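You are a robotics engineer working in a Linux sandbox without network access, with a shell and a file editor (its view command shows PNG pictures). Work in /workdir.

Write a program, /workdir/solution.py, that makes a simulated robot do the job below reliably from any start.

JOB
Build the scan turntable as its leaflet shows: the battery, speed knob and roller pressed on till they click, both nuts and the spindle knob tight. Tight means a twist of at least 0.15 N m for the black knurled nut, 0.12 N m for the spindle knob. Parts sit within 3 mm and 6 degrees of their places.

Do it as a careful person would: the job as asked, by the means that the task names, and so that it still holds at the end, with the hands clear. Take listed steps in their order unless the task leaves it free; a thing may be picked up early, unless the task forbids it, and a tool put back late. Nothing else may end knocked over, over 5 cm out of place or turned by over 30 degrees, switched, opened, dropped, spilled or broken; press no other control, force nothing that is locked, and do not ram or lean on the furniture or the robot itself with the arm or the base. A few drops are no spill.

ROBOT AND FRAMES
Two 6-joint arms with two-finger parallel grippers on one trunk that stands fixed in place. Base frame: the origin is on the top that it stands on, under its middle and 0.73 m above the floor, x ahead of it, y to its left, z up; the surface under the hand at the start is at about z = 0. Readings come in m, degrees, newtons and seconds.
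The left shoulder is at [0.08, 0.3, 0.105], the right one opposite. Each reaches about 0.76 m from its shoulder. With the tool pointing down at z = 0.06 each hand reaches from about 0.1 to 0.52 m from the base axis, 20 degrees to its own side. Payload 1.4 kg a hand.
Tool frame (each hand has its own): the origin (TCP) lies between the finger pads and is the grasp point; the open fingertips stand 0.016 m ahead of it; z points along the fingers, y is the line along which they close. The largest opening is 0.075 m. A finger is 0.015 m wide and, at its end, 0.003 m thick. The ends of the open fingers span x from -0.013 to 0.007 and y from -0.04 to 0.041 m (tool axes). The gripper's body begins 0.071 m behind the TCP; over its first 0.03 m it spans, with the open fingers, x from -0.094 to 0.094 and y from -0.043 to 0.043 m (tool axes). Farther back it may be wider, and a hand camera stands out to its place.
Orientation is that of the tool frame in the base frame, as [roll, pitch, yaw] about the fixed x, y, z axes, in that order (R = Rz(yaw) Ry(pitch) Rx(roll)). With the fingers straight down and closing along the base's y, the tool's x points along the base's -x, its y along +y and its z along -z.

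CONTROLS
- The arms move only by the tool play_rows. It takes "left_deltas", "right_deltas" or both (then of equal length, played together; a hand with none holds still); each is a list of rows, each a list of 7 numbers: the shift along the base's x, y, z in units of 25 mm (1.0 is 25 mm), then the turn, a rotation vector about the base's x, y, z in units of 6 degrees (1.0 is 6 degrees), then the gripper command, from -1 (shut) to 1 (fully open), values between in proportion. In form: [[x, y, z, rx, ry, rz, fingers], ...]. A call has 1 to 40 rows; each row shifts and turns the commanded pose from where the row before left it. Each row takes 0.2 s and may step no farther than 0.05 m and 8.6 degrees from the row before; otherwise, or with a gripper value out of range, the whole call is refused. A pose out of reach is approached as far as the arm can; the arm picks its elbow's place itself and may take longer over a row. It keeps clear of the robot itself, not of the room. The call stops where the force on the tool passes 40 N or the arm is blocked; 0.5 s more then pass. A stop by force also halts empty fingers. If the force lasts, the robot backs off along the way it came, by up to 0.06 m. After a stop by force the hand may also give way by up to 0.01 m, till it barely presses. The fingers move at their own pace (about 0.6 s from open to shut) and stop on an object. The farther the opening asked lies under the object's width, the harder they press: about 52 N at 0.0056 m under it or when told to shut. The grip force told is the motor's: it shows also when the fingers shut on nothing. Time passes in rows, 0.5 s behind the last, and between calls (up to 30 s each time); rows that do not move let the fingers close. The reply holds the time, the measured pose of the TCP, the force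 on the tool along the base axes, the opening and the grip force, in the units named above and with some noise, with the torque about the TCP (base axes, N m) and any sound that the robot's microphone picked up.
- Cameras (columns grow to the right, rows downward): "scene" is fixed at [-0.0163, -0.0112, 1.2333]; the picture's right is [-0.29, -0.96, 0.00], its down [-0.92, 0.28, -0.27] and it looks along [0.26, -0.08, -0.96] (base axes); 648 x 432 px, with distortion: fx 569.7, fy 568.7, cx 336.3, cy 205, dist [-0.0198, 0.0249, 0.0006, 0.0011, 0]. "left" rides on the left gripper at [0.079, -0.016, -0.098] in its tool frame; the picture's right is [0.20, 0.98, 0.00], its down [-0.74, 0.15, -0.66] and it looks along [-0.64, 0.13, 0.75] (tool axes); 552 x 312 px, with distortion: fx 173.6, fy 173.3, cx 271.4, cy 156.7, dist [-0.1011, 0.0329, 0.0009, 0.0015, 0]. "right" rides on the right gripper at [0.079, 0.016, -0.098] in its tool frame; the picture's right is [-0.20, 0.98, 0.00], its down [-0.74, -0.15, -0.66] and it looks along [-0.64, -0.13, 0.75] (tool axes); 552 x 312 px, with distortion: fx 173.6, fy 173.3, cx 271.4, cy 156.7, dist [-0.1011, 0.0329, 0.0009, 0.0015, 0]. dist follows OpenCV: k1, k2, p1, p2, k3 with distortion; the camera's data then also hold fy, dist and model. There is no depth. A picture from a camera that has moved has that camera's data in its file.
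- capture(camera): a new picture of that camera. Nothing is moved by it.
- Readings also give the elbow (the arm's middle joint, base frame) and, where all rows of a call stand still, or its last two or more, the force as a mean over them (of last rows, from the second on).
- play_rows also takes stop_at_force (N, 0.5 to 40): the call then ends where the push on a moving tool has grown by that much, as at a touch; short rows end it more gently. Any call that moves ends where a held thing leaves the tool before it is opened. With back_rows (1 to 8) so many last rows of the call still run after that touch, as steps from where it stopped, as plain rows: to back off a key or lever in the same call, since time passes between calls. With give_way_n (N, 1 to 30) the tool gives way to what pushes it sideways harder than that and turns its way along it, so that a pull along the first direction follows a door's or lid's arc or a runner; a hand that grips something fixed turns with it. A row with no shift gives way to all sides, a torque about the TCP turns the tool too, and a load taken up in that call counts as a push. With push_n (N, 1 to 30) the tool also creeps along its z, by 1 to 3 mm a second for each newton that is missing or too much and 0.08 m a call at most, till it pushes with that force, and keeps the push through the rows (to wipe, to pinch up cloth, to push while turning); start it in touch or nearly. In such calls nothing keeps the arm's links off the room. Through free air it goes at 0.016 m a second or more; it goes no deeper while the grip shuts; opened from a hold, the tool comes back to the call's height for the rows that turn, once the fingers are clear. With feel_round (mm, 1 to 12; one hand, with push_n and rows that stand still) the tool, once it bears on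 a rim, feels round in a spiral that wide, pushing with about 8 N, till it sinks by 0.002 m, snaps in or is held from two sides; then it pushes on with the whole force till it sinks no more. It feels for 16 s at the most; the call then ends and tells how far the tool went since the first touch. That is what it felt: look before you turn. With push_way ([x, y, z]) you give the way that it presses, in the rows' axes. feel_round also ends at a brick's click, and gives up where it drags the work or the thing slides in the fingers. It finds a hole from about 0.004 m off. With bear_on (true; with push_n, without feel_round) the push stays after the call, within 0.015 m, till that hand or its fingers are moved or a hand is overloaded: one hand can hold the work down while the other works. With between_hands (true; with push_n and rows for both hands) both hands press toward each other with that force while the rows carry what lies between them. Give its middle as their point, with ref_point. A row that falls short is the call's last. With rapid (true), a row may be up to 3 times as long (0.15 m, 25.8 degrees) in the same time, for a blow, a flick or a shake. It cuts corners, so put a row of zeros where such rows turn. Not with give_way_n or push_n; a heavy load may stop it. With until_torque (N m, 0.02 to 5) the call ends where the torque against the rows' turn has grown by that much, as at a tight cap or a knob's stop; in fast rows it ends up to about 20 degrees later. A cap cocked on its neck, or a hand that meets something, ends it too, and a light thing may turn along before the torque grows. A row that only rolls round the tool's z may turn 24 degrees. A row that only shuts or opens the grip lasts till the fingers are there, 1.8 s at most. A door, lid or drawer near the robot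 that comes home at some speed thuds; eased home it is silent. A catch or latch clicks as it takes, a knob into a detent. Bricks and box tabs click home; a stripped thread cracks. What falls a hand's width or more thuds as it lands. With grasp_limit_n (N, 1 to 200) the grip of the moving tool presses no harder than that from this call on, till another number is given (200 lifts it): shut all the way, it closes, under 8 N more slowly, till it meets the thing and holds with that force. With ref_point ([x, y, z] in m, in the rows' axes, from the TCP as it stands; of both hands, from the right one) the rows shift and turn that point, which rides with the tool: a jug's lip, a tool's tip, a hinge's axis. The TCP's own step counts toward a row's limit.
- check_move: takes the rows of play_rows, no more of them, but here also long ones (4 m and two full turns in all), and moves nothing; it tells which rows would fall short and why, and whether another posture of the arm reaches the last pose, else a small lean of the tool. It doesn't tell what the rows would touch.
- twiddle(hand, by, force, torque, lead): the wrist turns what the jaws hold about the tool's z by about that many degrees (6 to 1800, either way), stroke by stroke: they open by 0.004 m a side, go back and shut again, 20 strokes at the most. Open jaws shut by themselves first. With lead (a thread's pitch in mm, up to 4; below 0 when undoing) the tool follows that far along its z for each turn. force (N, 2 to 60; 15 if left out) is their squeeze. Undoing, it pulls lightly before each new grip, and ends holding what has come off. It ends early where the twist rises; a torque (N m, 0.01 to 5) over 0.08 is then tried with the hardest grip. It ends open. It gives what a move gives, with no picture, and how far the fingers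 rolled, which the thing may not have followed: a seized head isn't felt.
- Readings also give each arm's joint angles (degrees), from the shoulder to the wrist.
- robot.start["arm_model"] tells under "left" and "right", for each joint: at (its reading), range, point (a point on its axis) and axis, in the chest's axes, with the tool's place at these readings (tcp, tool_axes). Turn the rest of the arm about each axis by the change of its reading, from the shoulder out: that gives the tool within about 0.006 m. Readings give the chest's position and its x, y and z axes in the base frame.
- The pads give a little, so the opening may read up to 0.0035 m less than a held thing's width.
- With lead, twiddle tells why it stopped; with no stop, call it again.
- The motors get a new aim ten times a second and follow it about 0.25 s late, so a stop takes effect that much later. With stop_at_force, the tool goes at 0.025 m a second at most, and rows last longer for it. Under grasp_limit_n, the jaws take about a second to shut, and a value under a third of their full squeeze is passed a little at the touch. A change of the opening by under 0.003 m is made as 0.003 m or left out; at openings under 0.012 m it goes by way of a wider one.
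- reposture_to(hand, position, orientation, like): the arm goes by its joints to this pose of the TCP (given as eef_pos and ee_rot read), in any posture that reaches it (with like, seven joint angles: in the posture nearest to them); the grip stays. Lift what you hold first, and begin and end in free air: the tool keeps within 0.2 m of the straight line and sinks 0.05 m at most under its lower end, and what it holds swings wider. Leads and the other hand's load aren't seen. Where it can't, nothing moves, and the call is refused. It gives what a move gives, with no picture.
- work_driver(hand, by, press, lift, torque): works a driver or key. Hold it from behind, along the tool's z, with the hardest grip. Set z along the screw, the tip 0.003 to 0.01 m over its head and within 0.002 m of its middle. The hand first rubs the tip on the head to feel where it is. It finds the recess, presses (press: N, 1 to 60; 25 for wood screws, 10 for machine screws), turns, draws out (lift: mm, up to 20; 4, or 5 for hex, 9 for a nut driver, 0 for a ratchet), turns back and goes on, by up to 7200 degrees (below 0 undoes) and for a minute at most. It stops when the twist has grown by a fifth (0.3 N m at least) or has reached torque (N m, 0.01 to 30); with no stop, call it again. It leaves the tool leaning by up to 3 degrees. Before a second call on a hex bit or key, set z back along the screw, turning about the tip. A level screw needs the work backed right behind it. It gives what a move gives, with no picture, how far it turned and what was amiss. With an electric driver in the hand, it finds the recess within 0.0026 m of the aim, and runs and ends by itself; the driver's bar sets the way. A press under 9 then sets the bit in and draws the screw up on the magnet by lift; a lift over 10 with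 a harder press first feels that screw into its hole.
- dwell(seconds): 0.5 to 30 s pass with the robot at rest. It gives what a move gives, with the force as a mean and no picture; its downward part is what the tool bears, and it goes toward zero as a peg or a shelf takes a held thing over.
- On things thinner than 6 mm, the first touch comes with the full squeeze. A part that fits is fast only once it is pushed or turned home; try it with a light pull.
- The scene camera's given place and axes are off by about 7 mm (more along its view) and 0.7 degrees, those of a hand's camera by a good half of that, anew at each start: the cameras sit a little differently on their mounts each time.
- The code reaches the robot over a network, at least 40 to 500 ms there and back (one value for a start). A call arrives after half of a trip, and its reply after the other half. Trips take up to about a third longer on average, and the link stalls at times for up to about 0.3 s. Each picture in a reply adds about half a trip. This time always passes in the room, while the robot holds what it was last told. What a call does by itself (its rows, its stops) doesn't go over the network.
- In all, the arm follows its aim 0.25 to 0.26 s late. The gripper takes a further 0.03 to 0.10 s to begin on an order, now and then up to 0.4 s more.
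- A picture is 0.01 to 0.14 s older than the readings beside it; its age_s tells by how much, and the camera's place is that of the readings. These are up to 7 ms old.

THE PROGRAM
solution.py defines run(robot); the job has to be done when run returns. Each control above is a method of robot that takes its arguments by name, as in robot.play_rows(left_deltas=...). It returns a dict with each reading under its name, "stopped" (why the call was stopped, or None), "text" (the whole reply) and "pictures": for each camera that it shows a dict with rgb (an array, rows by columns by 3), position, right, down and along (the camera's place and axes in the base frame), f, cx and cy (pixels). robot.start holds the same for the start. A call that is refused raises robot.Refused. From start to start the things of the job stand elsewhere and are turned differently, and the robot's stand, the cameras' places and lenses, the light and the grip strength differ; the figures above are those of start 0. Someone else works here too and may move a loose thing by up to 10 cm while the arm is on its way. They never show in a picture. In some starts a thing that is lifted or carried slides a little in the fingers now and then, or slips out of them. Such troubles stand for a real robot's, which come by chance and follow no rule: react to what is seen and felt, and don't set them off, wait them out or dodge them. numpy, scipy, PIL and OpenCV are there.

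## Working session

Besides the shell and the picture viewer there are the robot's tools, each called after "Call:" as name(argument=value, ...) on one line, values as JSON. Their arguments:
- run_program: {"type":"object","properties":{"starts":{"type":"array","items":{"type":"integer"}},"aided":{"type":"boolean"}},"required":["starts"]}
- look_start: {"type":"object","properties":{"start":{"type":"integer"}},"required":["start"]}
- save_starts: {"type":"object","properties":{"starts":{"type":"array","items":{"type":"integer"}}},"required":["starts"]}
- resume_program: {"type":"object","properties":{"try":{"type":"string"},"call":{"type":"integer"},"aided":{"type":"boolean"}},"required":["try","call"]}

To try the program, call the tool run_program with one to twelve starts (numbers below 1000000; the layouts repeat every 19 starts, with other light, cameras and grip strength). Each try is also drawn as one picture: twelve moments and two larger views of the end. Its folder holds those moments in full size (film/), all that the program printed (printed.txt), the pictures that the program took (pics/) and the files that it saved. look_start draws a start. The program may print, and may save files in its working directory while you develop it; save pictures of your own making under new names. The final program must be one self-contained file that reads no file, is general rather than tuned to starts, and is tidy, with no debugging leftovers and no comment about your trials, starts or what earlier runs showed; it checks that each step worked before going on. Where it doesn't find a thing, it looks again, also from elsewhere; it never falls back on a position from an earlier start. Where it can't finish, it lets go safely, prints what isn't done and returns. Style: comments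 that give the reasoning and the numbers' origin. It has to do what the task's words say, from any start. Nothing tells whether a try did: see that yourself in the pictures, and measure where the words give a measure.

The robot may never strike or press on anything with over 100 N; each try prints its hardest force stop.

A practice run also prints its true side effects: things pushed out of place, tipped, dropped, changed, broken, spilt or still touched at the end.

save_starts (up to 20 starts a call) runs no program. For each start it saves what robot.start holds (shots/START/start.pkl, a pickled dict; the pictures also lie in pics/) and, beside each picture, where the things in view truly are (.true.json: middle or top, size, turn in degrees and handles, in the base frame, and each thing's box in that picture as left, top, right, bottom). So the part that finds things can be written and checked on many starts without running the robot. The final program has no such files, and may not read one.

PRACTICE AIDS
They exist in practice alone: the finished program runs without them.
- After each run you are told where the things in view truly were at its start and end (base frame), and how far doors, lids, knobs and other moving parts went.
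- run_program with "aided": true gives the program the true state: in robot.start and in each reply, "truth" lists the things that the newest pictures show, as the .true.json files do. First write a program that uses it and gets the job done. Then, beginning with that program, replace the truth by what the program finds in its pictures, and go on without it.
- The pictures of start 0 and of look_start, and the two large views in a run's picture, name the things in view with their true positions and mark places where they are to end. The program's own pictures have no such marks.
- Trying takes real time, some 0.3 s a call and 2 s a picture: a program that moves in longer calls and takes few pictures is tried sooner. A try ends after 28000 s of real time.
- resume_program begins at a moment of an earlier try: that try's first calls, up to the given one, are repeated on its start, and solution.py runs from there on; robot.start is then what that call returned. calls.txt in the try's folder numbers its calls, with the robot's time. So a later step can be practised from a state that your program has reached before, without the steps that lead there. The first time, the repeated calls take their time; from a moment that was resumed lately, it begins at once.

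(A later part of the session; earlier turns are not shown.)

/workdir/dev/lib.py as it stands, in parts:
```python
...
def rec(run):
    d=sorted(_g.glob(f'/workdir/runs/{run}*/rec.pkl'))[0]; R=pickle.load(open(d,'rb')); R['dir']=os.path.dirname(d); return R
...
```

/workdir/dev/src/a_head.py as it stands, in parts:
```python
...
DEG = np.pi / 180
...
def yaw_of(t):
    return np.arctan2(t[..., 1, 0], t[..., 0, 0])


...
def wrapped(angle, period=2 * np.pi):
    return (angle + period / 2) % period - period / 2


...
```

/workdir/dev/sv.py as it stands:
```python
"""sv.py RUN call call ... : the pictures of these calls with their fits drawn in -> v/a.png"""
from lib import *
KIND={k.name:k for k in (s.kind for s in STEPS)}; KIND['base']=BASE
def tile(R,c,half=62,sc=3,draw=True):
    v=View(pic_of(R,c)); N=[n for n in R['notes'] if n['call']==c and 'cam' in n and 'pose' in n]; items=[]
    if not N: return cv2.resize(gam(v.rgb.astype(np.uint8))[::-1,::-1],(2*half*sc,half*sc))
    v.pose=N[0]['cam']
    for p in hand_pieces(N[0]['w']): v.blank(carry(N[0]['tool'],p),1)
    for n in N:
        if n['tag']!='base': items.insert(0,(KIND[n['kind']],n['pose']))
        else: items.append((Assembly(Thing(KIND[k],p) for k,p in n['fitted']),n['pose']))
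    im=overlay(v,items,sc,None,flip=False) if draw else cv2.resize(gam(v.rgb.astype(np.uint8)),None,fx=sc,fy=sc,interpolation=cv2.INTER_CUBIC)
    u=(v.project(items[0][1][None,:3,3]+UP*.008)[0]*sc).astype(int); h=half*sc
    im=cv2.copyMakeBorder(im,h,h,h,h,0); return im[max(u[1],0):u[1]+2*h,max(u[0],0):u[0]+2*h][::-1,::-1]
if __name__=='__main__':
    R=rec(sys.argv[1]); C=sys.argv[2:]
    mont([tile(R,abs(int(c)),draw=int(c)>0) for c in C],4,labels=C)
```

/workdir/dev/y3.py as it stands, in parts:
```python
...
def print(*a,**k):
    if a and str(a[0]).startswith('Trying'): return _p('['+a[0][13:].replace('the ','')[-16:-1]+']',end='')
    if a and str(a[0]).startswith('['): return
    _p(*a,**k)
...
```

```bash
cd /workdir/dev; cat src/j_hand.py
```

```text
# ---------------------------------------------------------------------------
# Holding, inserting and tightening a part.
# ---------------------------------------------------------------------------

class Hold:
    """A part between the fingers; `grip` is its pose in the tool frame.  Against the dark base the
    edges of dark parts mislead, so the grip is measured over the mat, at the part's `origin`."""

    def __init__(self, arm, part):
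        self.arm, self.kind, self.width, self.origin = arm, part.shape, arm.opening, part.pose
        # The fingers have centred the part, and squared it if it has flat sides.
        self.grip = inverse(arm.tool) @ part.pose
        if astray(part.pose):
            self.grip = nudged(self.grip, np.r_[0, 0, 0, np.cross(self.grip[:3, 2], unit(self.grip[:3, 2] * [1, 0, 1]))])
        if len(self.kind.grips) < len(YAWS):
            self.grip = self.grip @ standing(0, 0, wrapped(np.arctan2(-self.grip[1, 0], self.grip[1, 1]), np.pi / 2))
        self.grip[1, 3] -= carry(self.grip, self.kind.level * UP[None])[0, 1]

    @property
    def thing(self):
        return Thing(self.kind, self.arm.tool @ self.grip)

    @property
    def load(self):
        return carry(self.grip, self.kind.hull)

    @property
    def lost(self):
        return self.arm.opening < self.width - 4 * MM

    def sight(self, view, others, margin):
        """A fit of the part, and whether it has slid: then it must fit better so, by this margin.
        One view tells a part's lean and its distance too poorly, so these are left as they were."""
        tool, guess = self.arm.tool, self.thing.pose
        doubt = spread(np.array([1.2, 0.4, 0.7]) * MM, np.array([0.4, 0.4, 0.8]) * DEG, tool[:3, :3],
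                       guess[:3, 3] - carry(tool, PINCH[None])[0])
        stayed = Fit(view, self.kind, guess, doubt, others)
        slid = search_fit(view, self.kind, guess, doubt + spread(4 * MM * UP, 0), others) if stayed.match < 0.85 else stayed
        note('held', kind=self.kind, cam=view.pose, tool=tool, w=self.arm.opening, pose=stayed.pose, slid=slid.pose, guess=guess, m0=stayed.match, match=slid.match)  # DEV
        apart = length(np.subtract(*view.project(np.array([slid.pose, stayed.pose])[:, :3, 3])))
        return (slid, True) if slid.match > stayed.match + margin and apart > 1.5 else (stayed, False)

    def measure(self, others):
        """Measures how the part sits in the fingers now; tells whether it was recognised, or is hidden by them."""
        fit, _ = self.sight(self.arm.look(), others, 0.1)
        self.check()
        if fit.match > 0.3:
            self.grip = inverse(self.arm.tool) @ fit.pose
        return fit.match > 0.3 or fit.count < 15

    def check(self):
        if self.lost:
            raise Setback(f'the {self.kind.name} slipped out')


class Insertion:
    """Brings a held part from above its place into it.

    The fits are tighter than the arm is exact, the pins have flat tops, and friction stops the arm
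    from sliding under load.  So the part is set on lightly, and lifted and set on elsewhere if it
    did not go in.  `errors` are guesses of how far the part truly is from where it is reckoned; each
    miss makes some of them less likely, and the next try goes where most of the rest agree."""

    def __init__(self, table, hold, step, turn):
        self.table, self.hold, self.arm, self.step, self.turn = table, hold, hold.arm, step, turn
        self.drift = np.zeros(3)  # How far the part lands from where it is sent.
        # 4.5 N are enough to be sure of a touch, and 5.5 mm to be sure that the part has gone in.
        self.push = max(4.5 * self.arm.softness(hold.thing.pose[:3, 3]), 5.5 * MM)
        self.arm.sounds = ''
        self.arm.dip(self.arm.sent, 8 * MM)  # So the joints' backlash is taken up as it will be in each try.
        view = self.arm.look()
        _, self.in_doubt = hold.sight(view, [table.build], 0.2)
        self.sight_seat(view)
        # A single camera is least sure along its line of sight; some guesses are wild ones.
        sight = unit(self.seat[:3, :3].T @ (view.eye - hold.thing.pose[:3, 3]))
        draws = RANDOM.normal(size=(6000, 4)) * RANDOM.choice([1, 1, 1, 2, 3], (6000, 1))
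        self.errors = np.array([0.8, 0.8, 0.7]) * MM * draws[:, :3] + 1 * MM * draws[:, 3:] * sight
        self.odds = np.full(len(draws), 1 / len(draws))

    def sight_seat(self, view):
        self.seat = self.table.sight_base(view, self.step, self.hold.thing) @ self.table.place(self.step, self.turn)
        tool = self.tool_for(np.zeros(2), self.step.seat)
        joints = self.arm.link.inverse(np.array([tool, self.tool_for(np.zeros(2), self.step.top + 5 * MM)]))
        if not np.all(self.arm.reaches(joints, 0)) or self.arm.clearances(
                self.table.terrain(self.arm), joints[0], self.arm.opening).min() < -1.5 * MM:
            raise Setback(f'the {self.hold.kind.name} cannot be fitted as it is held')

    def tool_for(self, spot, height, lean=np.zeros(3)):
        """The tool's pose that sets the part's foot this far off the seat's middle and above the table."""
        return self.seat @ pose(np.r_[spot, height - self.step.seat] - self.drift, turn(lean)) @ inverse(self.hold.grip)

    def where(self):
        """The foot's offset from the seat's middle, and its height above the table, as reckoned."""
        return (inverse(self.seat) @ self.hold.thing.pose)[:3, 3] + self.step.seat * UP

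    @property
    def height(self):
        return self.where()[2] + self.odds @ self.errors[:, 2]

    @property
    def clicked(self):
        return 'snap' in self.arm.sounds

    def peck(self, spot, depth, trust):
        """Lifts the part and lowers it at a spot; gives how far from there it came to rest."""
        self.arm.dip(self.tool_for(spot, depth), self.step.top + 8 * MM + max(0.0, self.drift[2]) - depth)
        miss = self.where() - np.r_[spot, depth]
        self.drift = np.clip(self.drift + np.multiply(trust, miss), -15 * MM, 15 * MM)
        note('peck', spot=spot, at=self.where(), h=self.height, F=self.arm.force, up=miss[2], depth=depth, drift=self.drift)  # DEV
        self.hold.check()
        return miss

    def chances(self, spots, play):
        """For each spot and each guess, the chance that the part goes in there."""
        return 0.9 / (1 + (length(spots[..., None, :] + self.errors[:, :2]) / play) ** 4)

    def best_spot(self):
        spots = -RANDOM.choice(self.errors[:, :2], 200, p=self.odds)
        return spots[np.argmax(self.chances(spots, self.step.play + 0.3 * MM) @ self.odds)]

    def missed(self, at):
        """Most misses end on the rim, and so tell the error in height; near ones may wedge a little lower."""
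        below = self.step.rim - at[2] - self.errors[:, 2]
        near = 0.6 * self.chances(at[:2], self.step.play + 1 * MM)
        ending = (1 - near) * np.exp(-0.5 * (below / (0.45 * MM)) ** 2) + 0.3 * near * (np.abs(below - 1.7 * MM) < 1.7 * MM)
        self.odds *= (1 - self.chances(at[:2], self.step.play)) * (ending + 0.02)
        self.odds /= self.odds.sum()

    def rock(self, spot):
        """Wobbles the part under the push, to free it where it has wedged."""
        depth = self.where()[2] - self.push
        ways = [np.array([np.cos(a), np.sin(a)]) for a in np.arange(9) * np.pi / 4]
        tools = [self.tool_for(spot + 1.5 * MM * way, depth, 2 * DEG * np.array([-way[1], way[0], 0])) for way in ways]
        self.arm.slide(*tools, self.tool_for(spot, depth))

    def sink(self, goal):
        """Lowers a part that has gone in to this height."""
        spot, rocks = self.where()[:2], 0
        for _ in range(14):
            if self.arm.held_up - self.drift[2] < 0.6 * self.push:
                self.arm.slide(self.tool_for(spot, self.where()[2] - 1.2 * self.push), step=4 * MM)
            elif self.height > goal + 1.5 * MM and rocks < 3 and not self.clicked:
                self.rock(spot)
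                rocks += 1
            else:
                break
            note('sink', at=self.where(), h=self.height, F=self.arm.force, up=self.arm.held_up, rocks=rocks)  # DEV

    def press_with(self, *forces):
        for force in forces:
            if not self.clicked:
                self.arm.push(self.hold.thing.pose[:3, 3], force)
                note('press', at=self.where(), h=self.height, F=self.arm.force, up=self.arm.held_up, snap=self.clicked)  # DEV
        self.arm.relax()

    def press(self):
        """Presses till the catch clicks.  The catches take some 16 N, but a part that is held a little askew
        binds, and from 25 N on the fingers slide.  Then it is let go, and pressed on its top with shut fingers."""
        arm, hold = self.arm, self.hold
        self.press_with(15, 20, 24)
        if not self.clicked:
            tool, clear, span = arm.tool, headroom(hold.kind, hold.thing.pose), hold.width + 12 * MM
            arm.set_fingers(span)
            arm.rise(clear)
            arm.set_fingers(0)
            arm.dip(raised(tool, clear - 15 * MM), 10 * MM)
            self.press_with(15, 22, 28, 34)
            arm.rise(15 * MM)
            if not self.clicked:
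                arm.set_fingers(span)
                arm.land(tool, np.zeros(3))
                arm.set_fingers(0)
        return self.clicked

    def square_platter(self):
        """The platter turns a little as a peg goes in; the peg leads it back to how the leaflet shows it.  Tells
        whether the peg is in its boss at all: beside it, it would stand just as low, but 11 mm or more off."""
        arm, platter = self.arm, self.table.host(self.step)
        arm.relax()
        for _ in range(5):  # The first shifts only take up the joints' friction.
            base = self.table.sight_base(arm.look(), self.step, self.hold.thing)
            self.seat, off = base @ self.table.place(self.step, self.turn), wrapped(yaw_of(platter.pose), PLATTER.period * DEG)
            note('square', off=off, at=self.where())  # DEV
            if length(self.where()[:2]) > 8 * MM:
                return False
            if abs(off) < 1.5 * DEG:  # That is 1.3 mm at the pegs.
                break
            here, there = (base @ platter.pose @ standing(0, 0, [0, -off]) @ standing(*self.step.at))[:, :3, 3]
            arm.slide(shifted(arm.sent, there - here), step=1 * MM)
        return True

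    def finish(self):
        """Takes a part home that has gone in; tells whether it got there.  Fingertips that land beside
        it may hold it up a little, and then it slides home when let go."""
        step = self.step
        if step.finish != 'click':
            self.sink(step.seat)
            home = self.height < step.seat + min(0.35 * (step.rim - step.seat), 6 * MM)
            return home and (step.host is not PLATTER or self.square_platter())
        if not self.clicked:
            self.sink(step.seat + 3 * MM)
        return self.clicked or self.press()

    def feel_rim(self):
        """The height that the part is reckoned at when set on well off the middle.  On one side it may slip off."""
        across, rests = 5.5 * MM * (self.seat[:3, :3].T @ self.arm.tool[:3, 1])[:2], []
        for side in 1, -1:
            self.peck(side * across, self.step.rim - self.push, (0.3, 0.3, 0))
            rests.append(self.where())
        highest = max(rests, key=lambda rest: rest[2])
        self.missed(highest)
        return highest[2]

    def run(self, tries):
        """Tells whether the part went in; if not, it is left in the air."""
        step, jams = self.step, 0
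        for _ in range(3):  # In the air, to learn the drift.
            if length(self.peck(np.zeros(2), step.top + 5 * MM, 0.8)) < 3.5 * MM:
                break
        felt = self.feel_rim() if step.lead else 0.0  # So short a way in can only be told from that.
        for _ in range(tries):
            self.peck(self.best_spot(), step.rim - self.push, (0.35, 0.35, 0))
            rest = self.where()
            felt = max(felt, rest[2])
            if not step.lead and 1.2 * MM < step.rim - self.height < 3.5 * MM:
                self.rock(rest[:2])
                note('rock', at=self.where(), h=self.height, F=self.arm.force, up=self.arm.held_up, rocks=0)  # DEV
            entered = rest[2] < felt - 0.55 * step.lead if step.lead else self.height < step.rim - 3.5 * MM
            if not entered and not self.clicked:
                self.missed(rest)
            elif step.finish == 'screw' or self.finish():
                return True
            else:
                self.missed(rest)
                if (jams := jams + 1) == 2:
                    break
            if step.host is PLATTER:  # A miss may have turned it.
                self.peck(np.zeros(2), step.top + 8 * MM, 0)
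                self.sight_seat(self.arm.look())
        self.arm.slide(raised(self.arm.sent, self.arm.held_up + step.top + 12 * MM - self.where()[2]))
        return False


class Tightening:
    """Screws down a part that sits on its thread, by strokes about the thread's axis.  The tool
    mostly leans, so the robot's own twiddling, which turns about the tool's axis, would not do."""

    PITCH = 1 * MM
    TIGHT = 0.27  # N m: well over the 0.15 asked for, as friction adds up to 0.1 to the reading.
    PRESS = 8     # N: by its weight alone the base holds only 0.3 N m before it turns along.

    def __init__(self, table, hold, step, turn):
        self.table, self.hold, self.step = table, hold, step
        self.base = table.sight_base(hold.arm.look(), step, hold.thing)
        self.top, self.turned = (inverse(self.base) @ hold.thing.pose)[2, 3], 0.0
        self.use(hold.arm, inverse(hold.grip), turn)

    def use(self, arm, grip, turn=0.0):
        """Lays out the strokes for an arm and a grip."""
        self.arm = self.hold.arm = arm
        self.hold.grip, self.turn, self.drift = inverse(grip), turn, np.zeros(3)
        self.angles = self.span()
        if len(self.angles) < 7:
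            raise Setback(f'there is no room to turn the {self.hold.kind.name}')

    @property
    def place(self):
        """The part's pose on the base, sunk by its turns so far; the threads are 6 to 7 mm long."""
        return levelled(self.table.place(self.step, self.turn), self.top - min(self.PITCH * self.turned / (2 * np.pi), 7 * MM))

    @property
    def axis(self):
        return (self.base @ self.place)[:3, 3]

    @property
    def angle(self):
        return yaw_of(inverse(self.base @ self.place) @ self.hold.thing.pose)

    def tools(self, angles):
        """The tool's poses that turn the part by these angles from how it was set on."""
        return self.base @ self.place @ standing(0, 0, angles) @ inverse(self.hold.grip)

    def sight(self):
        self.base = self.table.sight_base(self.arm.look(), self.step, Thing(self.hold.kind, self.base @ self.place))

    def span(self):
        """The angles of the longest stroke that the arm and the room allow."""
        angles = np.arange(70, -76, -5) * DEG
        fine = np.isfinite(tool_costs(self.arm, self.table.terrain(self.arm), raised(self.tools(angles), self.step.seat - self.top),
                                      self.hold.width + SPARE, self.top - self.step.seat + 12 * MM, 1 * MM))
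        middle = np.argmin(np.abs(angles))
        return angles[middle + 1 - np.logical_and.accumulate(fine[middle::-1]).sum():
                      middle + np.logical_and.accumulate(fine[middle:]).sum()]

    def wring(self, angles, pace, **options):
        """Presses the part down and turns it through these angles; tells whether the twist ended that."""
        arm, start = self.arm, self.angle
        arm.push(self.axis, self.PRESS)
        stop = arm.attempt(arm.pressing(arm.link.inverse(self.tools(angles)), self.axis, self.PRESS), pace, **options)
        self.turned += max(0.0, start - self.angle)
        note('stroke', stop=stop, T=arm.torque[2], F=arm.force, reached=self.angle, at=(inverse(self.base @ self.table.place(self.step)) @ self.hold.thing.pose)[:3, 3], w=arm.opening)  # DEV
        if stop and 'torque' not in stop:
            raise Setback(stop)
        return bool(stop)

    def stroke(self):
        """Tells whether the part got tight.  A stop by the twist slackens the arm, so the twist is then
        measured at rest, 7 degrees farther on; it grows by 0.012 N m a degree."""
        for _ in range(6):
            ahead = self.angles[:-1][self.angles[:-1] < self.angle - 2 * DEG]
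            if not len(ahead) or not self.wring(ahead, 0.8, until_torque=0.3):
                break
            self.wring(np.full(4, self.angle - 7 * DEG), 0.3)
            if self.arm.torque[2] > self.TIGHT:
                return True
        return False

    def take_anew(self, look):
        """Lets go, turns the hand back and grips again; tells whether the part was there."""
        arm, hold, here = self.arm, self.hold, self.angle
        arm.relax()
        arm.span = hold.width + SPARE
        back = np.r_[here, self.angles[self.angles > here][::-1]]
        arm.follow([arm.goal] * 2 + [*arm.link.inverse(raised(self.tools(back), np.linspace(0, 6 * MM, len(back))))], 0.8)
        if look:
            self.sight()
        self.drift = arm.land(self.tools(self.angles[0]), self.drift)
        arm.set_fingers(0)
        return abs(arm.opening - hold.width) < 1.5 * MM

    def run(self):
        """Tells whether the part got tight.  If not, it is not on its thread."""
        holding = self.arm.span == 0
        for count in itertools.count():
            if holding and self.stroke():
                return True
            if self.turned > 12 * 2 * np.pi or count > 200:  # The threads have about six turns.
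                return False
            holding = self.take_anew(count % 5 == 4) or self.take_anew(True)
            if not holding:
                raise Setback(f'the fingers do not close well on the {self.hold.kind.name}')
```

```bash
cd /workdir/dev; cat src/e_kin.py | sed -n 75,170p
```

```text
        return self.zero + turns * self.axes.sum(1)

    def room(self, q):
        """Angle to the nearest end of a joint's range."""
        return np.nan_to_num(np.minimum(q - self.low, self.high - q).min(-1), nan=-1)


# A finger's cross-sections in the tool frame, from its tip back, as measured in the hand camera's
# pictures (mm): z; far and near x; inner and outer y, counted from the gripping face.
FINGER = np.array([[14, -3.5, 6.8, 0, 2.7], [9, -8.6, 7.6, 0.1, 3.2], [-3, -19.3, 7.6, 0.3, 5.2],
                   [-16, -29.1, 8.4, 0.6, 7.2], [-37, -46.8, 9, 1.6, 15.4], [-57, -57, 8.8, 1.8, 23.6],
                   [-87, -62, 9, 2, 26]]) * MM


def finger_corners(side, opening):
    """Corners of the sections of the finger on the -y or +y side."""
    return np.array([[[x, side * (opening / 2 + y), s[0]] for x in s[1:3] for y in s[3:5]] for s in FINGER])


class FingerOutline:
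    """The dark fingers' outline as their own camera sees it; it can be fitted like a shape."""

    def __init__(self, opening):
        self.rows = []
        for side in -1, 1:
            corners = finger_corners(side, opening)
            line = np.vstack([corners[5::-1, 3], corners[:1, 2], corners[:5, 0]])
            self.rows += [line_edge(a, b, side, 2 * MM) for a, b in zip(line, line[1:])]

    def edges(self, eye):
        return np.vstack(self.rows)


def block(*ranges):
    """Corners of a box, from its ranges of x, y and z in mm."""
    return np.array(list(itertools.product(*ranges))) * MM


def hand_pieces(opening):
    """Convex pieces of the gripper, as points in the tool frame."""
    pieces = [block((-94, 14), (-48, 48), (-101, -66)), block((-80, -8), (-36, 36), (-200, -101))]
    for side in (-1, 1):
        corners = finger_corners(side, opening)
        pieces += [corners[i:i + 2].reshape(-1, 3) for i in range(len(corners) - 1)]
    return pieces


def finger_balls(opening):
    """Balls (x, y, z, radius in the tool frame) that fill the fingers, from the tips back."""
    balls = []
    for z in np.array([14.7, 11, 7, 2, -3, -9, -15, -22, -30, -39, -49, -60, -74]) * MM:
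        far, near, inner, outer = (np.interp(-z, -FINGER[:, 0], column) for column in FINGER.T[1:])
        radius = max(outer - inner, 2.6 * MM) / 2
        for x in np.linspace(far + radius, near - radius, 5):
            balls += [[x, side * (opening / 2 + inner + radius), z, radius] for side in (-1, 1)]
    # On the far side, out of the camera's sight, their roots slope up to the body (felt on the spindle's top).
    balls += [[x * MM, side * (opening / 2 + 13 * MM), (x / 2 - 25) * MM, 11 * MM] for x in (-60, -70, -80) for side in (-1, 1)]
    return np.array(balls)


def body_balls(camera):
    """The same for the gripper's body, the wrist, and the camera on its stalk."""
    balls = [[x, y, -84, 19] for x in np.linspace(-76, -4, 5) for y in (-30, -10, 10, 30)]
    balls += [[-44, 0, z, 38] for z in (-125, -160)] + [[x, 0, -108, 13] for x in (25, 45)]
    return np.vstack([np.array(balls) * MM, [*(camera + np.array([4, 0, -5]) * MM), 21 * MM]])


class Terrain:
    """Heights of what stands on the table, for telling how far points are from all of it."""
    CELL = 2 * MM
    CORNER, CELLS = np.array([-0.2, -0.9]), np.array([550, 900])
    RANGES = np.array([0, 1, 2, 3, 4, 6, 8, 11, 14, 18, 23, 29, 36, 46])  # In cells.

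    def __init__(self, pieces):
        """Each convex piece counts as solid from its highest point down."""
        heights = np.zeros(self.CELLS, np.float32)
        for piece in sorted(pieces, key=lambda points: points[:, 2].max()):
            cv2.fillConvexPoly(heights, cv2.convexHull(self.cells(piece)[:, ::-1].copy()), float(piece[:, 2].max()))
        layers = [heights]
        for step in np.diff(self.RANGES):
            layers.append(cv2.dilate(layers[-1], cv2.getStructuringElement(cv2.MORPH_ELLIPSE, (2 * step + 1,) * 2)))
        self.highest = np.stack(layers, -1)  # The highest top within each range.
        self.beside = (np.r_[0, (self.RANGES[1:] + self.RANGES[:-1]) / 2] * self.CELL).astype(np.float32)

    def cells(self, points):
        return np.clip((points[..., :2] - self.CORNER) / self.CELL + 0.5, 0, self.CELLS - 1).astype(np.int32)

    def distance(self, points):
        """Distance of each point from the nearest thing or the table, up to 82 mm."""
        cells = self.cells(points)
        over = np.maximum(points[..., 2:].astype(np.float32) - self.highest[cells[..., 0], cells[..., 1]], 0)
        return np.minimum(np.sqrt((over * over + self.beside ** 2).min(-1)), self.beside[-1])

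    def is_bare(self, point, radius):
        """Whether nothing stands within this radius of a point on the table."""
        return self.highest[(*self.cells(point), np.searchsorted(self.beside, min(radius, self.beside[-1])))] == 0
```

```bash
cd /workdir/dev; python t100.py 046_start332 880 1045 land low held 2>&1 | cut -c1-200 | head -150
```

```text
881 base 0.75 1125 [401.3, 3.5, -0.2]
885 stroke stopped in row 29 (right hand): the torque grew by the amoun T -0.09 -64 [3.3, 4.3, -6.2] 32.1
887 stroke None T 0.56 -68 [1.8, 2.3, -7.8] 32.1
893 MOVE marker peg right 1.53 [389.0, -174.3, 0.5] lean 0 toolz [ 0.22  0.22 -0.95] None
895 ident marker peg -> marker peg 1.96 0.93 [389.6, -174.0, 0.5]
904 base 0.77 1093 [402.1, 2.2, -0.1]
907 base 0.73 969 [403.7, 1.4, 1.8]
908 peck [0.0, 0.0] [2.3, 1.7, 91.2] h 91.2 up 3.7 F [ 1.2 -0.1  0.6]
909 peck [0.0, 0.0] [-0.3, -1.7, 79.3] h 79.3 up -8.2 F [3.3 2.1 0. ]
910 peck [0.0, 0.0] [-0.1, 0.2, 93.3] h 93.3 up 5.8 F [1.4 1.4 0.2]
911 peck [-0.0, -0.1] [-0.1, 0.9, 71.0] h 71.0 up 3.4 F [1.7 1.7 4.2]
912 sink [0.4, 0.7, 69.8] h 69.8 up 16.2 F [1.5 1.7 7.7] 
914 base 0.69 1017 [403.4, 1.8, 0.3]
914 square -6.1
916 base 0.70 1023 [401.5, 3.5, 0.1]
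916 square -4.2
918 base 0.73 1042 [402.1, 3.5, 0.2]
918 square 11.6
919 peck [0.0, 0.0] [1.8, -0.1, 89.9] h 90.1 up -0.6 F [-1.6 -1.2 -0.9]
920 base 0.77 1226 [403.4, 1.8, 0.8]
921 peck [-0.1, -0.6] [-0.6, -0.9, 80.9] h 81.1 up 13.3 F [3.5 2.2 7.3]
922 peck [0.0, 0.0] [1.3, -0.6, 92.7] h 92.8 up 2.2 F [-0.2  1.1 -0.1]
923 base 0.77 1129 [403.3, 1.3, 0.8]
924 peck [0.9, 0.1] [1.3, -0.6, 71.9] h 72.0 up 4.3 F [3.  2.3 5.7]
925 sink [1.8, -1.2, 70.8] h 70.9 up 16.2 F [1.5 1.1 7.8] 
927 base 0.73 916 [402.7, 1.7, 1.2]
927 square 37.0
929 base 0.69 1019 [403.7, 1.3, -0.1]
929 square 53.9
934 base 0.79 1140 [401.9, 3.1, 0.4]
937 base 0.73 1025 [403.5, 2.6, 1.9]
938 peck [0.0, 0.0] [-2.3, -1.5, 82.8] h 82.8 up -4.7 F [2.6 2.5 0.1]
939 peck [0.0, 0.0] [-0.6, -2.4, 86.4] h 86.4 up -1.1 F [1.4 2.3 1.1]
940 peck [0.0, 0.1] [-0.6, 1.2, 71.0] h 71.0 up 3.4 F [3.8 2.1 3.4]
941 sink [-0.6, 2.0, 69.6] h 69.7 up 10.4 F [2.7 1.8 6.3] 
944 base 0.67 919 [402.9, 2.0, 1.1]
944 square -57.4
947 base 0.68 1047 [401.6, 3.7, 0.3]
947 square -44.1
948 peck [0.0, 0.0] [0.4, 2.1, 94.7] h 94.9 up 4.2 F [-1.3 -0.8 -0.2]
949 base 0.70 1027 [403.1, 2.4, -0.4]
950 peck [0.1, -0.3] [2.2, 2.1, 72.8] h 72.9 up 5.2 F [2.5 1.9 3.4]
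951 sink [3.3, 4.4, 71.8] h 72.0 up 10.8 F [2.4 1.  6.1] 
953 base 0.69 901 [402.5, 2.5, 1.0]
953 square -41.3
954 SETBACK the marker peg does not go into its place
969 MOVE marker peg right 1.87 [390.7, -174.8, 0.0] lean 0 toolz [ 0.31  0.   -0.95] None
971 ident marker peg -> marker peg 2.01 0.97 [391.2, -174.8, 0.1]
980 base 0.74 1853 [402.5, 3.3, 0.8]
983 base 0.74 1807 [404.0, 1.3, 0.8]
984 peck [0.0, 0.0] [-0.6, -0.2, 88.3] h 88.3 up 0.8 F [1.  2.  1.5]
985 peck [-0.1, 0.0] [-1.0, -0.8, 71.6] h 71.6 up 3.0 F [2.2 3.  3.6]
986 sink [-1.0, -0.4, 70.3] h 70.3 up 14.4 F [0.8 2.2 6.5] 
988 base 0.69 1792 [403.8, 0.7, 0.1]
988 square 41.7
989 peck [0.0, 0.0] [1.6, -1.7, 86.0] h 86.3 up -4.5 F [0.1 1.6 0.3]
990 base 0.71 1476 [404.1, 0.9, 0.7]
992 peck [0.4, 0.1] [2.5, -2.1, 72.6] h 72.8 up 4.0 F [2.4 3.1 5.3]
993 sink [2.7, -2.6, 71.0] h 71.2 up 14.1 F [1.8 1.9 5.4] 
995 base 0.69 1326 [403.8, 0.6, 0.6]
995 square 10.3
1000 base 0.73 1101 [402.0, 2.1, -0.9]
1000 SETBACK the right arm cannot reach there
1015 MOVE marker peg right 2.3 [389.9, -174.7, 0.0] lean 0 toolz [ 0.35  0.2  -0.91] None
1017 ident marker peg -> marker peg 1.96 0.94 [390.9, -173.8, 0.5]
1026 base 0.85 1241 [402.0, 2.0, 0.0]
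1029 base 0.82 1192 [403.5, 1.0, 1.2]
1030 peck [0.0, 0.0] [0.5, -0.3, 86.3] h 86.3 up -1.2 F [2.1 1.4 1.4]
1031 peck [0.0, 0.0] [1.8, -1.8, 72.3] h 72.3 up 4.8 F [2.5 1.7 3.8]
1032 sink [2.3, -1.4, 71.0] h 71.0 up 14.2 F [1.2 1.9 6.9] 
1034 base 0.74 1087 [403.0, 0.4, 0.7]
1034 square 6.2
1036 base 0.74 1071 [403.5, 0.6, 0.5]
1036 square -1.1
1040 base 0.87 994 [403.1, 0.7, -0.1]
1040 inspect 0.90 0.94 87 [-0.6, -0.5, 2.1, -2.9, 1.4, 0.6]
1043 MOVE marker peg right 1.11 [259.7, -376.1, 0.3] lean 0 toolz [-0.12  0.12 -0.98] None
1045 ident marker peg -> marker peg 1.95 0.92 [259.0, -374.3, 0.2]
```

```bash
cd /workdir/dev; python - <<'E'
from lib import *
R=rec('046_start332')
for i,l in enumerate(R['log']):
    if 890<i<1042 and l[2] and l[2].get('truth') and l[0]=='capture':
        t=[t for t in l[2]['truth'] if t['name']=='scan platter']; b=[t for t in l[2]['truth'] if t['name']=='turntable base']; p=[t for t in l[2]['truth'] if t['name']=='marker peg' and t['centre'][2]>.06]
        N=[n for n in R['notes'] if n['call']==i+1]
        f=[n for n in N if n['tag']=='base']
        est=[np.degrees(wrapped(yaw_of(p_),120*DEG)) for k,p_ in f[0]['fitted'] if k=='platter'] if f else None
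        print(i+1,l[1]['camera'],t and b and round(np.degrees(wrapped((t[0]['yaw']-b[0]['yaw'])*DEG,120*DEG)),1),'before-est',est and round(est[0],1),[(q['centre'],q['tilt']) for q in p],[ (round(np.degrees(n['off']),1),(n['at']*1e3).round(1)) for n in N if n['tag']=='square'])
E
python sv.py 046_start332 -907 -914 -916 -918 -920 -923 -927 -929 >/dev/null
```

```text
892 scene 36.0 before-est None [] []
895 right 36.0 before-est None [] []
899 right 36.0 before-est None [] []
902 right 36.0 before-est None [] []
904 right 36.0 before-est 0.0 [([0.444, -0.016, 0.137], 3)] []
907 right 36.0 before-est -17.7 [([0.45, -0.035, 0.109], 1)] []
914 right 36.0 before-est -8.1 [([0.449, -0.028, 0.094], 2)] [(np.float64(-6.1), array([ 1.8, -0.8, 72.7]))]
916 right 36.0 before-est -6.1 [([0.448, -0.026, 0.094], 2)] [(np.float64(-4.2), array([ 2.1, -0.3, 72.9]))]
918 right 36.0 before-est -4.2 [([0.447, -0.024, 0.094], 2)] [(np.float64(11.6), array([ 8.6, -9.1, 72.8]))]
920 right 36.0 before-est 11.6 [([0.439, -0.012, 0.111], 1)] []
923 right 36.0 before-est 27.1 [([0.429, -0.007, 0.114], 2)] []
927 right 35.0 before-est 36.0 [([0.423, -0.005, 0.094], 3)] [(np.float64(37.0), array([ 2.9, -0.2, 71.9]))]
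929 right -2.0 before-est 37.0 [([0.446, -0.024, 0.095], 3)] [(np.float64(53.9), array([ 14.2, -43.1,  73.9]))]
932 right -2.0 before-est None [] []
934 right -2.0 before-est 53.9 [([0.409, -0.002, 0.136], 4)] []
937 right -2.0 before-est 41.2 [([0.416, -0.003, 0.106], 1)] []
943 right -3.0 before-est None [([0.405, 0.001, 0.093], 1)] []
944 right -3.0 before-est 54.4 [([0.405, 0.001, 0.093], 1)] [(np.float64(-57.4), array([ 6.3, -1. , 71.3]))]
947 right -0.0 before-est -57.4 [([0.375, -0.024, 0.094], 3)] [(np.float64(-44.1), array([-22.4,   4.2,  73.3]))]
949 right 8.0 before-est -44.1 [([0.384, -0.001, 0.116], 1)] []
953 right 8.0 before-est -48.0 [([0.39, 0.001, 0.093], 2)] [(np.float64(-41.3), array([ 8.7,  0.1, 71.4]))]
957 right 8.0 before-est None [] []
968 scene 8.0 before-est None [] []
971 right 8.0 before-est None [] []
975 right 8.0 before-est None [] []
978 right 8.0 before-est None [] []
980 right 8.0 before-est -41.3 [([0.387, -0.007, 0.13], 2)] []
983 right 8.0 before-est -48.0 [([0.391, -0.004, 0.11], 2)] []
988 right 8.0 before-est 57.1 [([0.404, -0.004, 0.093], 4)] [(np.float64(41.7), array([-13.2,  -2.9,  72.4]))]
990 right 8.0 before-est 41.7 [([0.418, -0.006, 0.107], 2)] []
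995 right 7.0 before-est 27.1 [([0.429, -0.013, 0.094], 4)] [(np.float64(10.3), array([-10.1,  -4.7,  72.6]))]
998 right 8.0 before-est None [] []
1000 right 8.0 before-est 10.3 [([0.442, -0.015, 0.133], 14)] []
1003 right 8.0 before-est None [] []
1014 scene 8.0 before-est None [] []
1017 right 8.0 before-est None [] []
1021 right 8.0 before-est None [] []
1024 right 8.0 before-est None [] []
1026 right 8.0 before-est 7.1 [([0.438, -0.017, 0.132], 1)] []
1029 right 8.0 before-est 7.2 [([0.44, -0.016, 0.11], 2)] []
1034 right 5.0 before-est 7.1 [([0.444, -0.019, 0.094], 2)] [(np.float64(6.2), array([ 1.9,  0.4, 72.7]))]
1036 right -1.0 before-est 6.2 [([0.447, -0.023, 0.095], 2)] [(np.float64(-1.1), array([ 1.2,  0.7, 73.3]))]
1040 right -1.0 before-est -1.1 [([0.447, -0.023, 0.094], 0)] []
1042 scene -1.0 before-est None [([0.447, -0.023, 0.094], 0)] []
```

View /workdir/v/a.png

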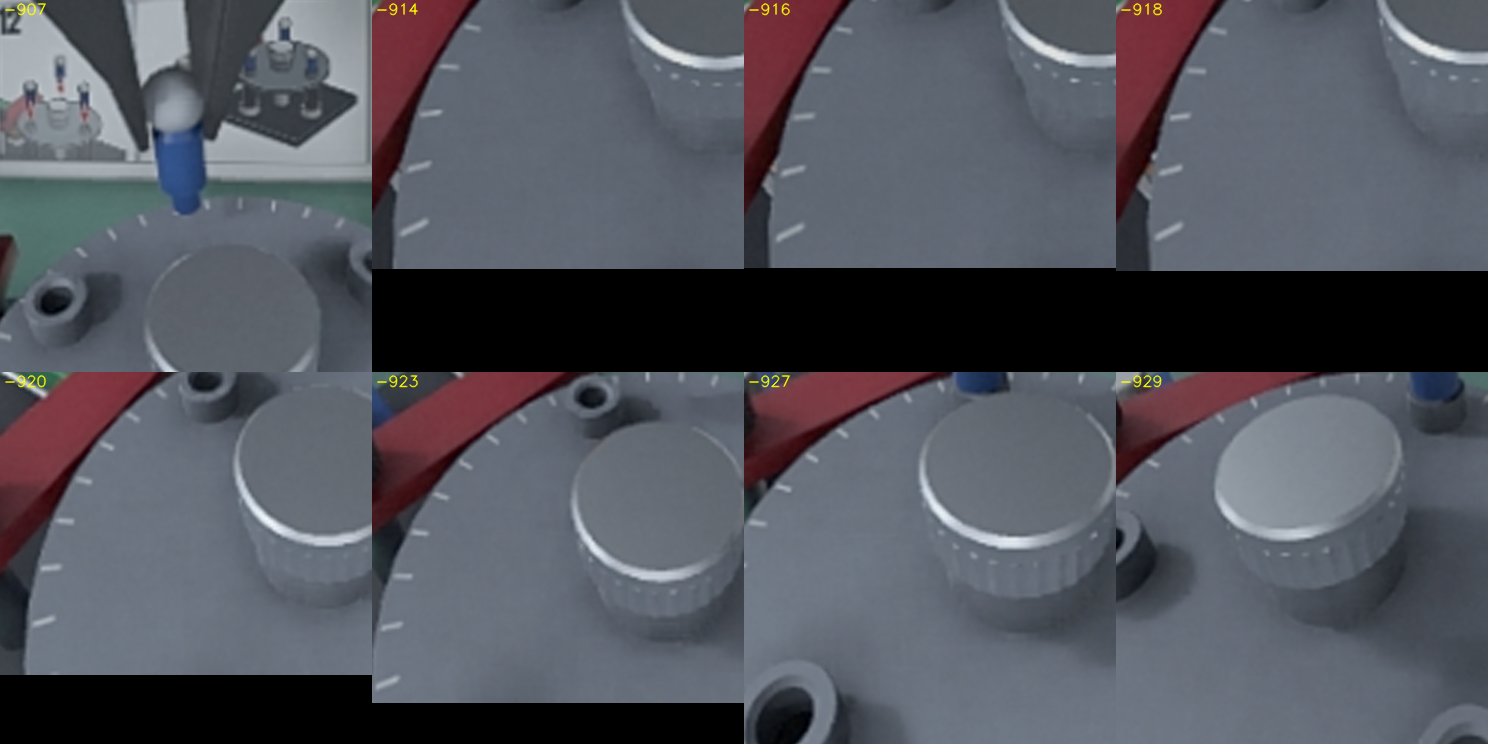

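```bash
cd /workdir/dev; cat src/d_view.py; sed -n 95,174p src/b_shapes.py
```

```text
# ---------------------------------------------------------------------------
# Pictures, and fitting a shape's edges to one.
# ---------------------------------------------------------------------------

def sample(image, pixels):
    """Interpolated values of an image at an array of (column, row)."""
    grid = pixels.reshape(-1, pixels.shape[-2], 2).astype(np.float32)
    out = cv2.remap(image, grid, None, cv2.INTER_CUBIC, borderMode=cv2.BORDER_REPLICATE)
    return out.reshape(pixels.shape[:-1] + image.shape[2:])


class View:
    """A picture with its camera.  `pose` is the best guess of where the camera truly was, and
    `blind` marks the pixels in which the robot is in the way."""

    def __init__(self, picture):
        self.rgb = np.asarray(picture['rgb'], np.float32)
        left, _, right = np.linalg.svd(np.array([picture[k] for k in ('right', 'down', 'along')], float).T)
        self.told = self.pose = pose(picture['position'], left @ right)
        self.focus = np.array([picture['f'], picture.get('fy', picture['f'])])
        self.centre = np.array([picture['cx'], picture['cy']])
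        self.dist = np.array(picture.get('dist', np.zeros(5)), float)
        self.size = np.array(self.rgb.shape[1::-1])
        self.blind = np.zeros(self.rgb.shape[:2], np.uint8)
        self.arm = self.joints = None  # Of a hand's camera.

    @property
    def eye(self):
        return self.pose[:3, 3]

    def to_pixels(self, local):
        """Pixels of points in the camera's frame (OpenCV's lens model)."""
        x, y = (local[..., i] / np.maximum(local[..., 2], MM) for i in (0, 1))
        k1, k2, p1, p2, k3 = self.dist
        r2 = np.minimum(x * x + y * y, 4)  # Beyond the picture's corners the polynomial means nothing.
        gain = 1 + r2 * (k1 + r2 * (k2 + r2 * k3))
        bent = [x * gain + 2 * p1 * x * y + p2 * (r2 + 2 * x * x), y * gain + p1 * (r2 + 2 * y * y) + 2 * p2 * x * y]
        return np.stack(bent, -1) * self.focus + self.centre

    def project(self, points):
        return self.to_pixels((points - self.eye) @ self.pose[:3, :3])

    def on_plane(self, pixels, z=0.0):
        """Where the pixels' sight lines meet a level plane (far away, if they don't)."""
        pixels = np.asarray(pixels, float)
        matrix = np.array([[self.focus[0], 0, self.centre[0]], [0, self.focus[1], self.centre[1]], [0, 0, 1]])
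        flat = cv2.undistortPointsIter(pixels.reshape(-1, 1, 2), matrix, self.dist, None, None, (3, 20, 1e-6))
        rays = np.c_[flat[:, 0], np.ones(len(flat))] @ self.pose[:3, :3].T
        points = self.eye + rays * ((z - self.eye[2]) / np.minimum(rays[:, 2:], -1e-3))
        return points.reshape(pixels.shape[:-1] + (3,))

    def shows(self, pixels, border=3):
        inside = ((pixels >= border) & (pixels < self.size - 1 - border)).all(-1)
        whole = np.clip(pixels + 0.5, 0, self.size - 1).astype(int)
        return inside & (self.blind[whole[..., 1], whole[..., 0]] == 0)

    def blank(self, points, margin):
        """Marks the convex hull of these points, widened by `margin` pixels, as blind."""
        local = (points - self.eye) @ self.pose[:3, :3]
        pixels = self.to_pixels(local[local[:, 2] > 10 * MM])
        if len(pixels) > 2:
            hull = cv2.convexHull(np.clip(pixels, -5000, 5000).round().astype(np.int32))
            cv2.fillConvexPoly(self.blind, hull, 1)
            cv2.polylines(self.blind, [hull], True, 1, 2 * margin)

    def edge_marks(self, shape, place, others=()):
        """The shape's edge points that show here: world points, their pixels, the edges' normals
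        in the picture (pointing outward where the edge has a sign), and the signs."""
        rows = Thing(shape, place).edges(self.eye)
        points, ways = rows[:, :3], rows[:, 3:6]
        pixels = self.project(points)
        seen = self.shows(pixels)
        for other in others:
            seen[seen] = ~other.hides(points[seen], self.eye)
        points, pixels, ways = points[seen], pixels[seen], ways[seen]
        along = unit(self.project(points + 0.1 * MM * ways) - pixels)
        return points, pixels, along[:, ::-1] * [-1, 1], rows[seen, 6]

    def edge_profiles(self, pixels, normals, signs, reach):
        """Strength of the colour step across each mark, at offsets of up to `reach` pixels, and
        the local brightness, against which a step is weighed."""
        offsets = np.arange(-reach - 1, reach + 1.1, 0.5)
        line = pixels[:, None] + offsets[:, None] * normals[:, None]
        along = (normals[:, ::-1] * [-1, 1])[:, None]
        colours = sum(sample(self.rgb, line + k * along) for k in (-1, 0, 1)) / 3
        step = (colours[:, 4:] - colours[:, :-4]) / 2
        strength = np.where(signs[:, None] == 0, np.sqrt((step * step).mean(2)),
                            np.maximum(signs[:, None] * step.mean(2), 0))
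        return offsets[2:-2], strength, colours[:, 2:-2].mean(2) + 40

    def nearest_edges(self, pixels, normals, signs, reach):
        """For each mark the offset of the likeliest edge, and a weight from 0 to 1 for its clarity."""
        offsets, strength, level = self.edge_profiles(pixels, normals, signs, reach)
        before, here, after = strength[:, :-2], strength[:, 1:-1], strength[:, 2:]
        contrast = np.where((here >= before) & (here > after), here / level[:, 1:-1], 0)
        best = np.argmax(np.sqrt(contrast) * np.exp(-(offsets[1:-1] / reach) ** 2), 1)
        before, here, after, contrast = (a[np.arange(len(best)), best] for a in (before, here, after, contrast))
        vertex = 0.5 * (before - after) / np.minimum(before - 2 * here + after, -1e-6)
        # The grain of the pictures alone gives contrasts of about 0.015.
        return offsets[best + 1] + 0.5 * np.clip(vertex, -1, 1), np.clip((contrast - 0.015) / 0.05, 0, 1)

    def pixel_rates(self, points, normals):
        """Pixels that each mark moves along its normal for a metre of shift in x, y and z."""
        moved = self.project(points + 0.01 * MM * np.eye(3)[:, None]) - self.project(points)
        return (moved * normals).sum(2).T / (0.01 * MM)


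class Fit:
    """Pose of a shape as one view shows it.  `doubt` is the covariance of the guess (of a step
    about the shape's origin).  Gives `pose`, `info` (inverse covariance from the picture alone),
    `count` (edge points in view) and `match` (the share of them that lie on an edge)."""

    def __init__(self, view, shape, guess, doubt, others=(), reaches=(4, 3, 2, 2), start=None):
        self.pose, self.doubt = guess if start is None else start, doubt
        self.info, self.count, self.match = np.zeros((6, 6)), 0, 0.0
        prior = np.linalg.inv(doubt)
        for reach in reaches:
            points, pixels, normals, signs = view.edge_marks(shape, self.pose, others)
            self.count = len(points)
            if self.count < 10:
                self.match = 0.0
                return
            offsets, clarity = view.nearest_edges(pixels, normals, signs, reach)
            rates = view.pixel_rates(points, normals)
            rates = np.c_[rates, np.cross(points - self.pose[:3, 3], rates)]
            # Neighbouring marks share their errors: all together count like 60 of 0.35 pixels each.
            worth = clarity * np.where(signs == 0, 0.6, 1) / (0.35 ** 2 * max(2, self.count / 60))
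            away, step = gap(self.pose, guess), np.zeros(6)
            for scale in reach * np.array([1, 0.5, 0.33, 0.25, 0.25]):
                weights = worth / (1 + ((offsets - rates @ step) / scale) ** 2)
                self.info = rates.T @ (weights[:, None] * rates)
                step = np.linalg.solve(self.info + prior, rates.T @ (weights * offsets) - prior @ away)
            self.pose = nudged(self.pose, step)
            self.match = np.mean(np.minimum(2 * clarity, 1) * (np.abs(offsets - rates @ step) < 0.9))
        self.doubt = np.linalg.inv(self.info + prior)


def edge_scores(view, shape, guess, places, others=(), blur=1.0):
    """How well the shape's edges lie on the picture's, for each of a stack of poses near a guess."""
    points, _, normals, signs = view.edge_marks(shape, guess, others)
    if len(points) < 10:
        return np.zeros(len(places))
    soft = np.log(cv2.GaussianBlur(view.rgb, (0, 0), blur) + 40)
    slopes = [cv2.Sobel(soft, -1, 1 - k, k) * (view.blind == 0)[..., None].astype(np.float32) / 8 for k in (0, 1)]
    keep = slice(None, None, 1 + len(points) // 400)
    points, normals, signs = carry(inverse(guess), points[keep]), normals[keep].astype(np.float32), signs[keep]
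    scores = []
    for batch in np.array_split(places, 1 + len(places) // 500):
        pixels = view.project(carry(batch, points)).astype(np.float32)
        step = sum(cv2.remap(slopes[k], pixels, None, cv2.INTER_LINEAR) * normals[:, k, None] for k in (0, 1))
        value = np.where(signs == 0, 0.6 * np.sqrt((step * step).mean(2)), signs * step.mean(2))
        scores.append(np.clip(value * (1 + blur) / 0.12, -0.5, 1).mean(1))
    return np.concatenate(scores)


def search_fit(view, shape, guess, doubt, others=()):
    """A Fit from a guess that may be many pixels off: poses are drawn at random from the doubt,
    and then again more narrowly around the best of them."""
    draw = lambda count: RANDOM.multivariate_normal(np.zeros(6), doubt, count)
    rough = view.project(nudged(guess, draw(50))[:, :3, 3]).std(0).max()
    steps, width = 1.2 * draw(int(np.clip(12 * rough ** 2, 300, 5000))), min(0.5, 3 / rough)
    for blur, kept in (1.8, 24), (1.4, 12), (1.0, 3):
        steps = steps[np.argsort(-edge_scores(view, shape, guess, nudged(guess, steps), others, blur))[:kept]]
        if kept > 3:
            steps, width = np.vstack([steps, steps.repeat(40, 0) + width * draw(40 * kept)]), width * 0.6
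    return max((Fit(view, shape, guess, doubt, others, start=nudged(guess, step)) for step in steps),
               key=lambda fit: fit.match)
        return length(off + nearest[:, None] * run) < self.radius - SKIN

    def edges(self, eye, pitch):
        way = unit(eye - self.middle)
        across = unit(np.cross(UP + 1e-6, way))
        axes = np.array([across, np.cross(way, across), way])
        rim = circle_edge(0, 0, self.radius, 0, 0, pitch)
        return [np.c_[rim[:, :3] @ axes + self.middle, rim[:, 3:6] @ axes, rim[:, 6]]]

    def surface(self, pitch):
        angles = np.arange(pitch / 2, np.pi * self.radius, pitch) / self.radius
        return np.vstack([circle_edge(0, 0, self.radius * np.sin(a), self.radius * np.cos(a), 0, pitch)[:, :3]
                          for a in angles]) + self.middle


class Shape:
    """Solids, and the edges of holes and rims on their tops: rings (x, y, radius, z, sign) and
    frames (x, y, length, width, z, sign).  `patches` are flat solids that only lend their colour."""

    def __init__(self, solids, rings=(), frames=(), patches=(), pitch=1.5):
        self.solids, self.pitch = solids, pitch * MM
        holes = [Cylinder(radius, z, z, 'hole', (x, y)) for x, y, radius, z, sign in rings if sign > 0]
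        self.patches = [(patch.surface(4 * MM), patch.colour) for patch in [*patches, *holes]]
        self.marks = [circle_edge(*np.multiply(ring[:4], MM), ring[4], self.pitch) for ring in rings]
        for x, y, a, b, z, sign in frames:
            corners = (np.array([[-a, -b, 0], [a, -b, 0], [a, b, 0], [-a, b, 0]]) / 2 + [x, y, z]) * MM
            self.marks += [line_edge(p, q, sign, self.pitch) for p, q in zip(corners, np.roll(corners, -1, 0))]
        self.pieces = [solid.surface(4 * MM) for solid in solids]  # Points on each solid's sides.
        self.hull = np.vstack(self.pieces)
        self.height = self.hull[:, 2].max()
        self.radius = length(self.hull[:, :2]).max()
        self.middle = UP * self.height / 2

    def hides(self, points, eye):
        run = eye - points
        run = np.where(np.abs(run) < 1e-9, 1e-9, run)
        return np.any([solid.hides(points, run) for solid in self.solids], 0)

    def edges(self, eye):
        """The edge points that can be seen from `eye`.  A side that mirrors its surroundings shows none."""
        plain = [solid for solid in self.solids if solid.colour != 'mirror']
        rows = np.vstack(self.marks + [edge for solid in plain for edge in solid.edges(eye, self.pitch)])
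        return rows[~self.hides(rows[:, :3], eye)]


class Thing:
    """A shape that stands somewhere."""

    def __init__(self, shape, place):
        self.shape, self.pose = shape, place

    @property
    def pieces(self):
        return [carry(self.pose, piece) for piece in self.shape.pieces]

    def hides(self, points, eye):
        back = inverse(self.pose)
        return self.shape.hides(carry(back, points), carry(back, eye[None])[0])

    def edges(self, eye):
        rows = self.shape.edges(carry(inverse(self.pose), eye[None])[0])
        return np.c_[carry(self.pose, rows[:, :3]), rows[:, 3:6] @ self.pose[:3, :3].T, rows[:, 6]]


class Assembly:
    """Several things that are seen as one shape."""

    def __init__(self, things):
        self.things = list(things)

    @property
    def pieces(self):
        return [piece for thing in self.things for piece in thing.pieces]

    def hides(self, points, eye):
        return np.any([thing.hides(points, eye) for thing in self.things], 0)

    def edges(self, eye):
        rows = np.vstack([thing.edges(eye) for thing in self.things])
        return rows[~self.hides(rows[:, :3], eye)]
```

```bash
cd /workdir/dev; cat > t108.py <<'E'
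from lib import *
import glob,os
for d in sorted(glob.glob('../runs/03[2-9]_*')+glob.glob('../runs/04[0-9]_*')):
    try: R=rec(os.path.basename(d))
    except Exception as e: continue
    mv=[(n['call'],n['kind']) for n in R['notes'] if n['tag']=='move']
    out=[];last=None
    for i,l in enumerate(R['log']):
        if l[2] and l[2].get('truth') and l[0]=='capture':
            t=[t for t in l[2]['truth'] if t['name']=='scan platter' and abs(t['centre'][2]-.077)<.002]; b=[t for t in l[2]['truth'] if t['name']=='turntable base']
            if t and b:
                y=int(round(np.degrees(wrapped((t[0]['yaw']-b[0]['yaw'])*DEG,120*DEG))))
                k=[k for c,k in mv if c<=i+1]; k=k[-1][0] if k else '-'
                if last is None or abs(y-last)>2: out.append(f'{k}{i+1}:{y}'); last=y
    if out: print(os.path.basename(d),' '.join(out[:14]))
E
python t108.py
```

```text
032_start20 p657:1 m838:-4
032_start21 p762:0
032_start23 p822:1 m1000:4
032_start24 p889:1
032_start26 p666:-4 m851:-8 m907:-11
032_start27 p671:0
032_start29 p882:0
032_start30 p699:0 m911:3
032_start31 p792:0
032_start32 p659:1
032_start36 p721:0 m891:-3 m916:2
032_start37 p834:0 m1196:3
036_start14 p934:1
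036_start21 p632:0
036_start26 p640:0 m842:4
036_start29 p657:0 m860:4
036_start33 p685:0
036_start36 p723:0
036_start37 p761:1
036_start38 p677:0 m839:-3 m888:0
036_start39 p714:0
036_start41 p735:0 m976:4
036_start43 p668:1
038_start44 p907:0
038_start47 p676:0 m899:5 m903:2
038_start48 p911:1 m1304:4 m1308:1
038_start49 p686:1 m901:4
038_start50 p671:0
038_start51 p654:0
038_start53 p651:-1 m872:2
038_start54 p712:0
038_start56 p719:1
038_start61 p769:0 m920:3
039_start49 -3:4 m188:-2
040_start44 p724:1
040_start46 p699:1
040_start52 p672:1
040_start57 p661:0 m818:-3 m878:11 m884:2 m886:-1
040_start58 p671:-1
040_start59 p671:0
040_start60 p733:1 m879:-2
040_start62 p682:0 m859:-3 m896:0
040_start63 p740:1
040_start66 p732:0
040_start74 p668:0 m860:3 m864:-1 m892:4 m894:0
042_start105 p2017:0
042_start110 p1069:0
042_start111 p693:0
042_start113 p845:1
042_start16 p699:0
042_start209 p647:-1 m860:-4 m868:-1
042_start64 p676:0 m891:5 m895:1
042_start65 p657:-2 m872:1
042_start67 p703:1
042_start68 p702:0 m929:-6 m944:-2 m958:-9 m994:-6 m996:0
042_start69 p711:0
042_start70 p679:-1 m1109:2
046_start300 p641:0
046_start303 p808:0
046_start306 p655:0
046_start316 p692:0
046_start318 p743:0
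046_start328 p788:0
046_start332 p761:34 m929:-2 m949:8 m1034:5 m1036:-1
046_start339 p691:0 m867:-3 m900:1
046_start356 p683:0 m869:-3 m1047:1
046_start357 p893:0 m1067:-3 m1071:0 m1153:4 m1157:1
```

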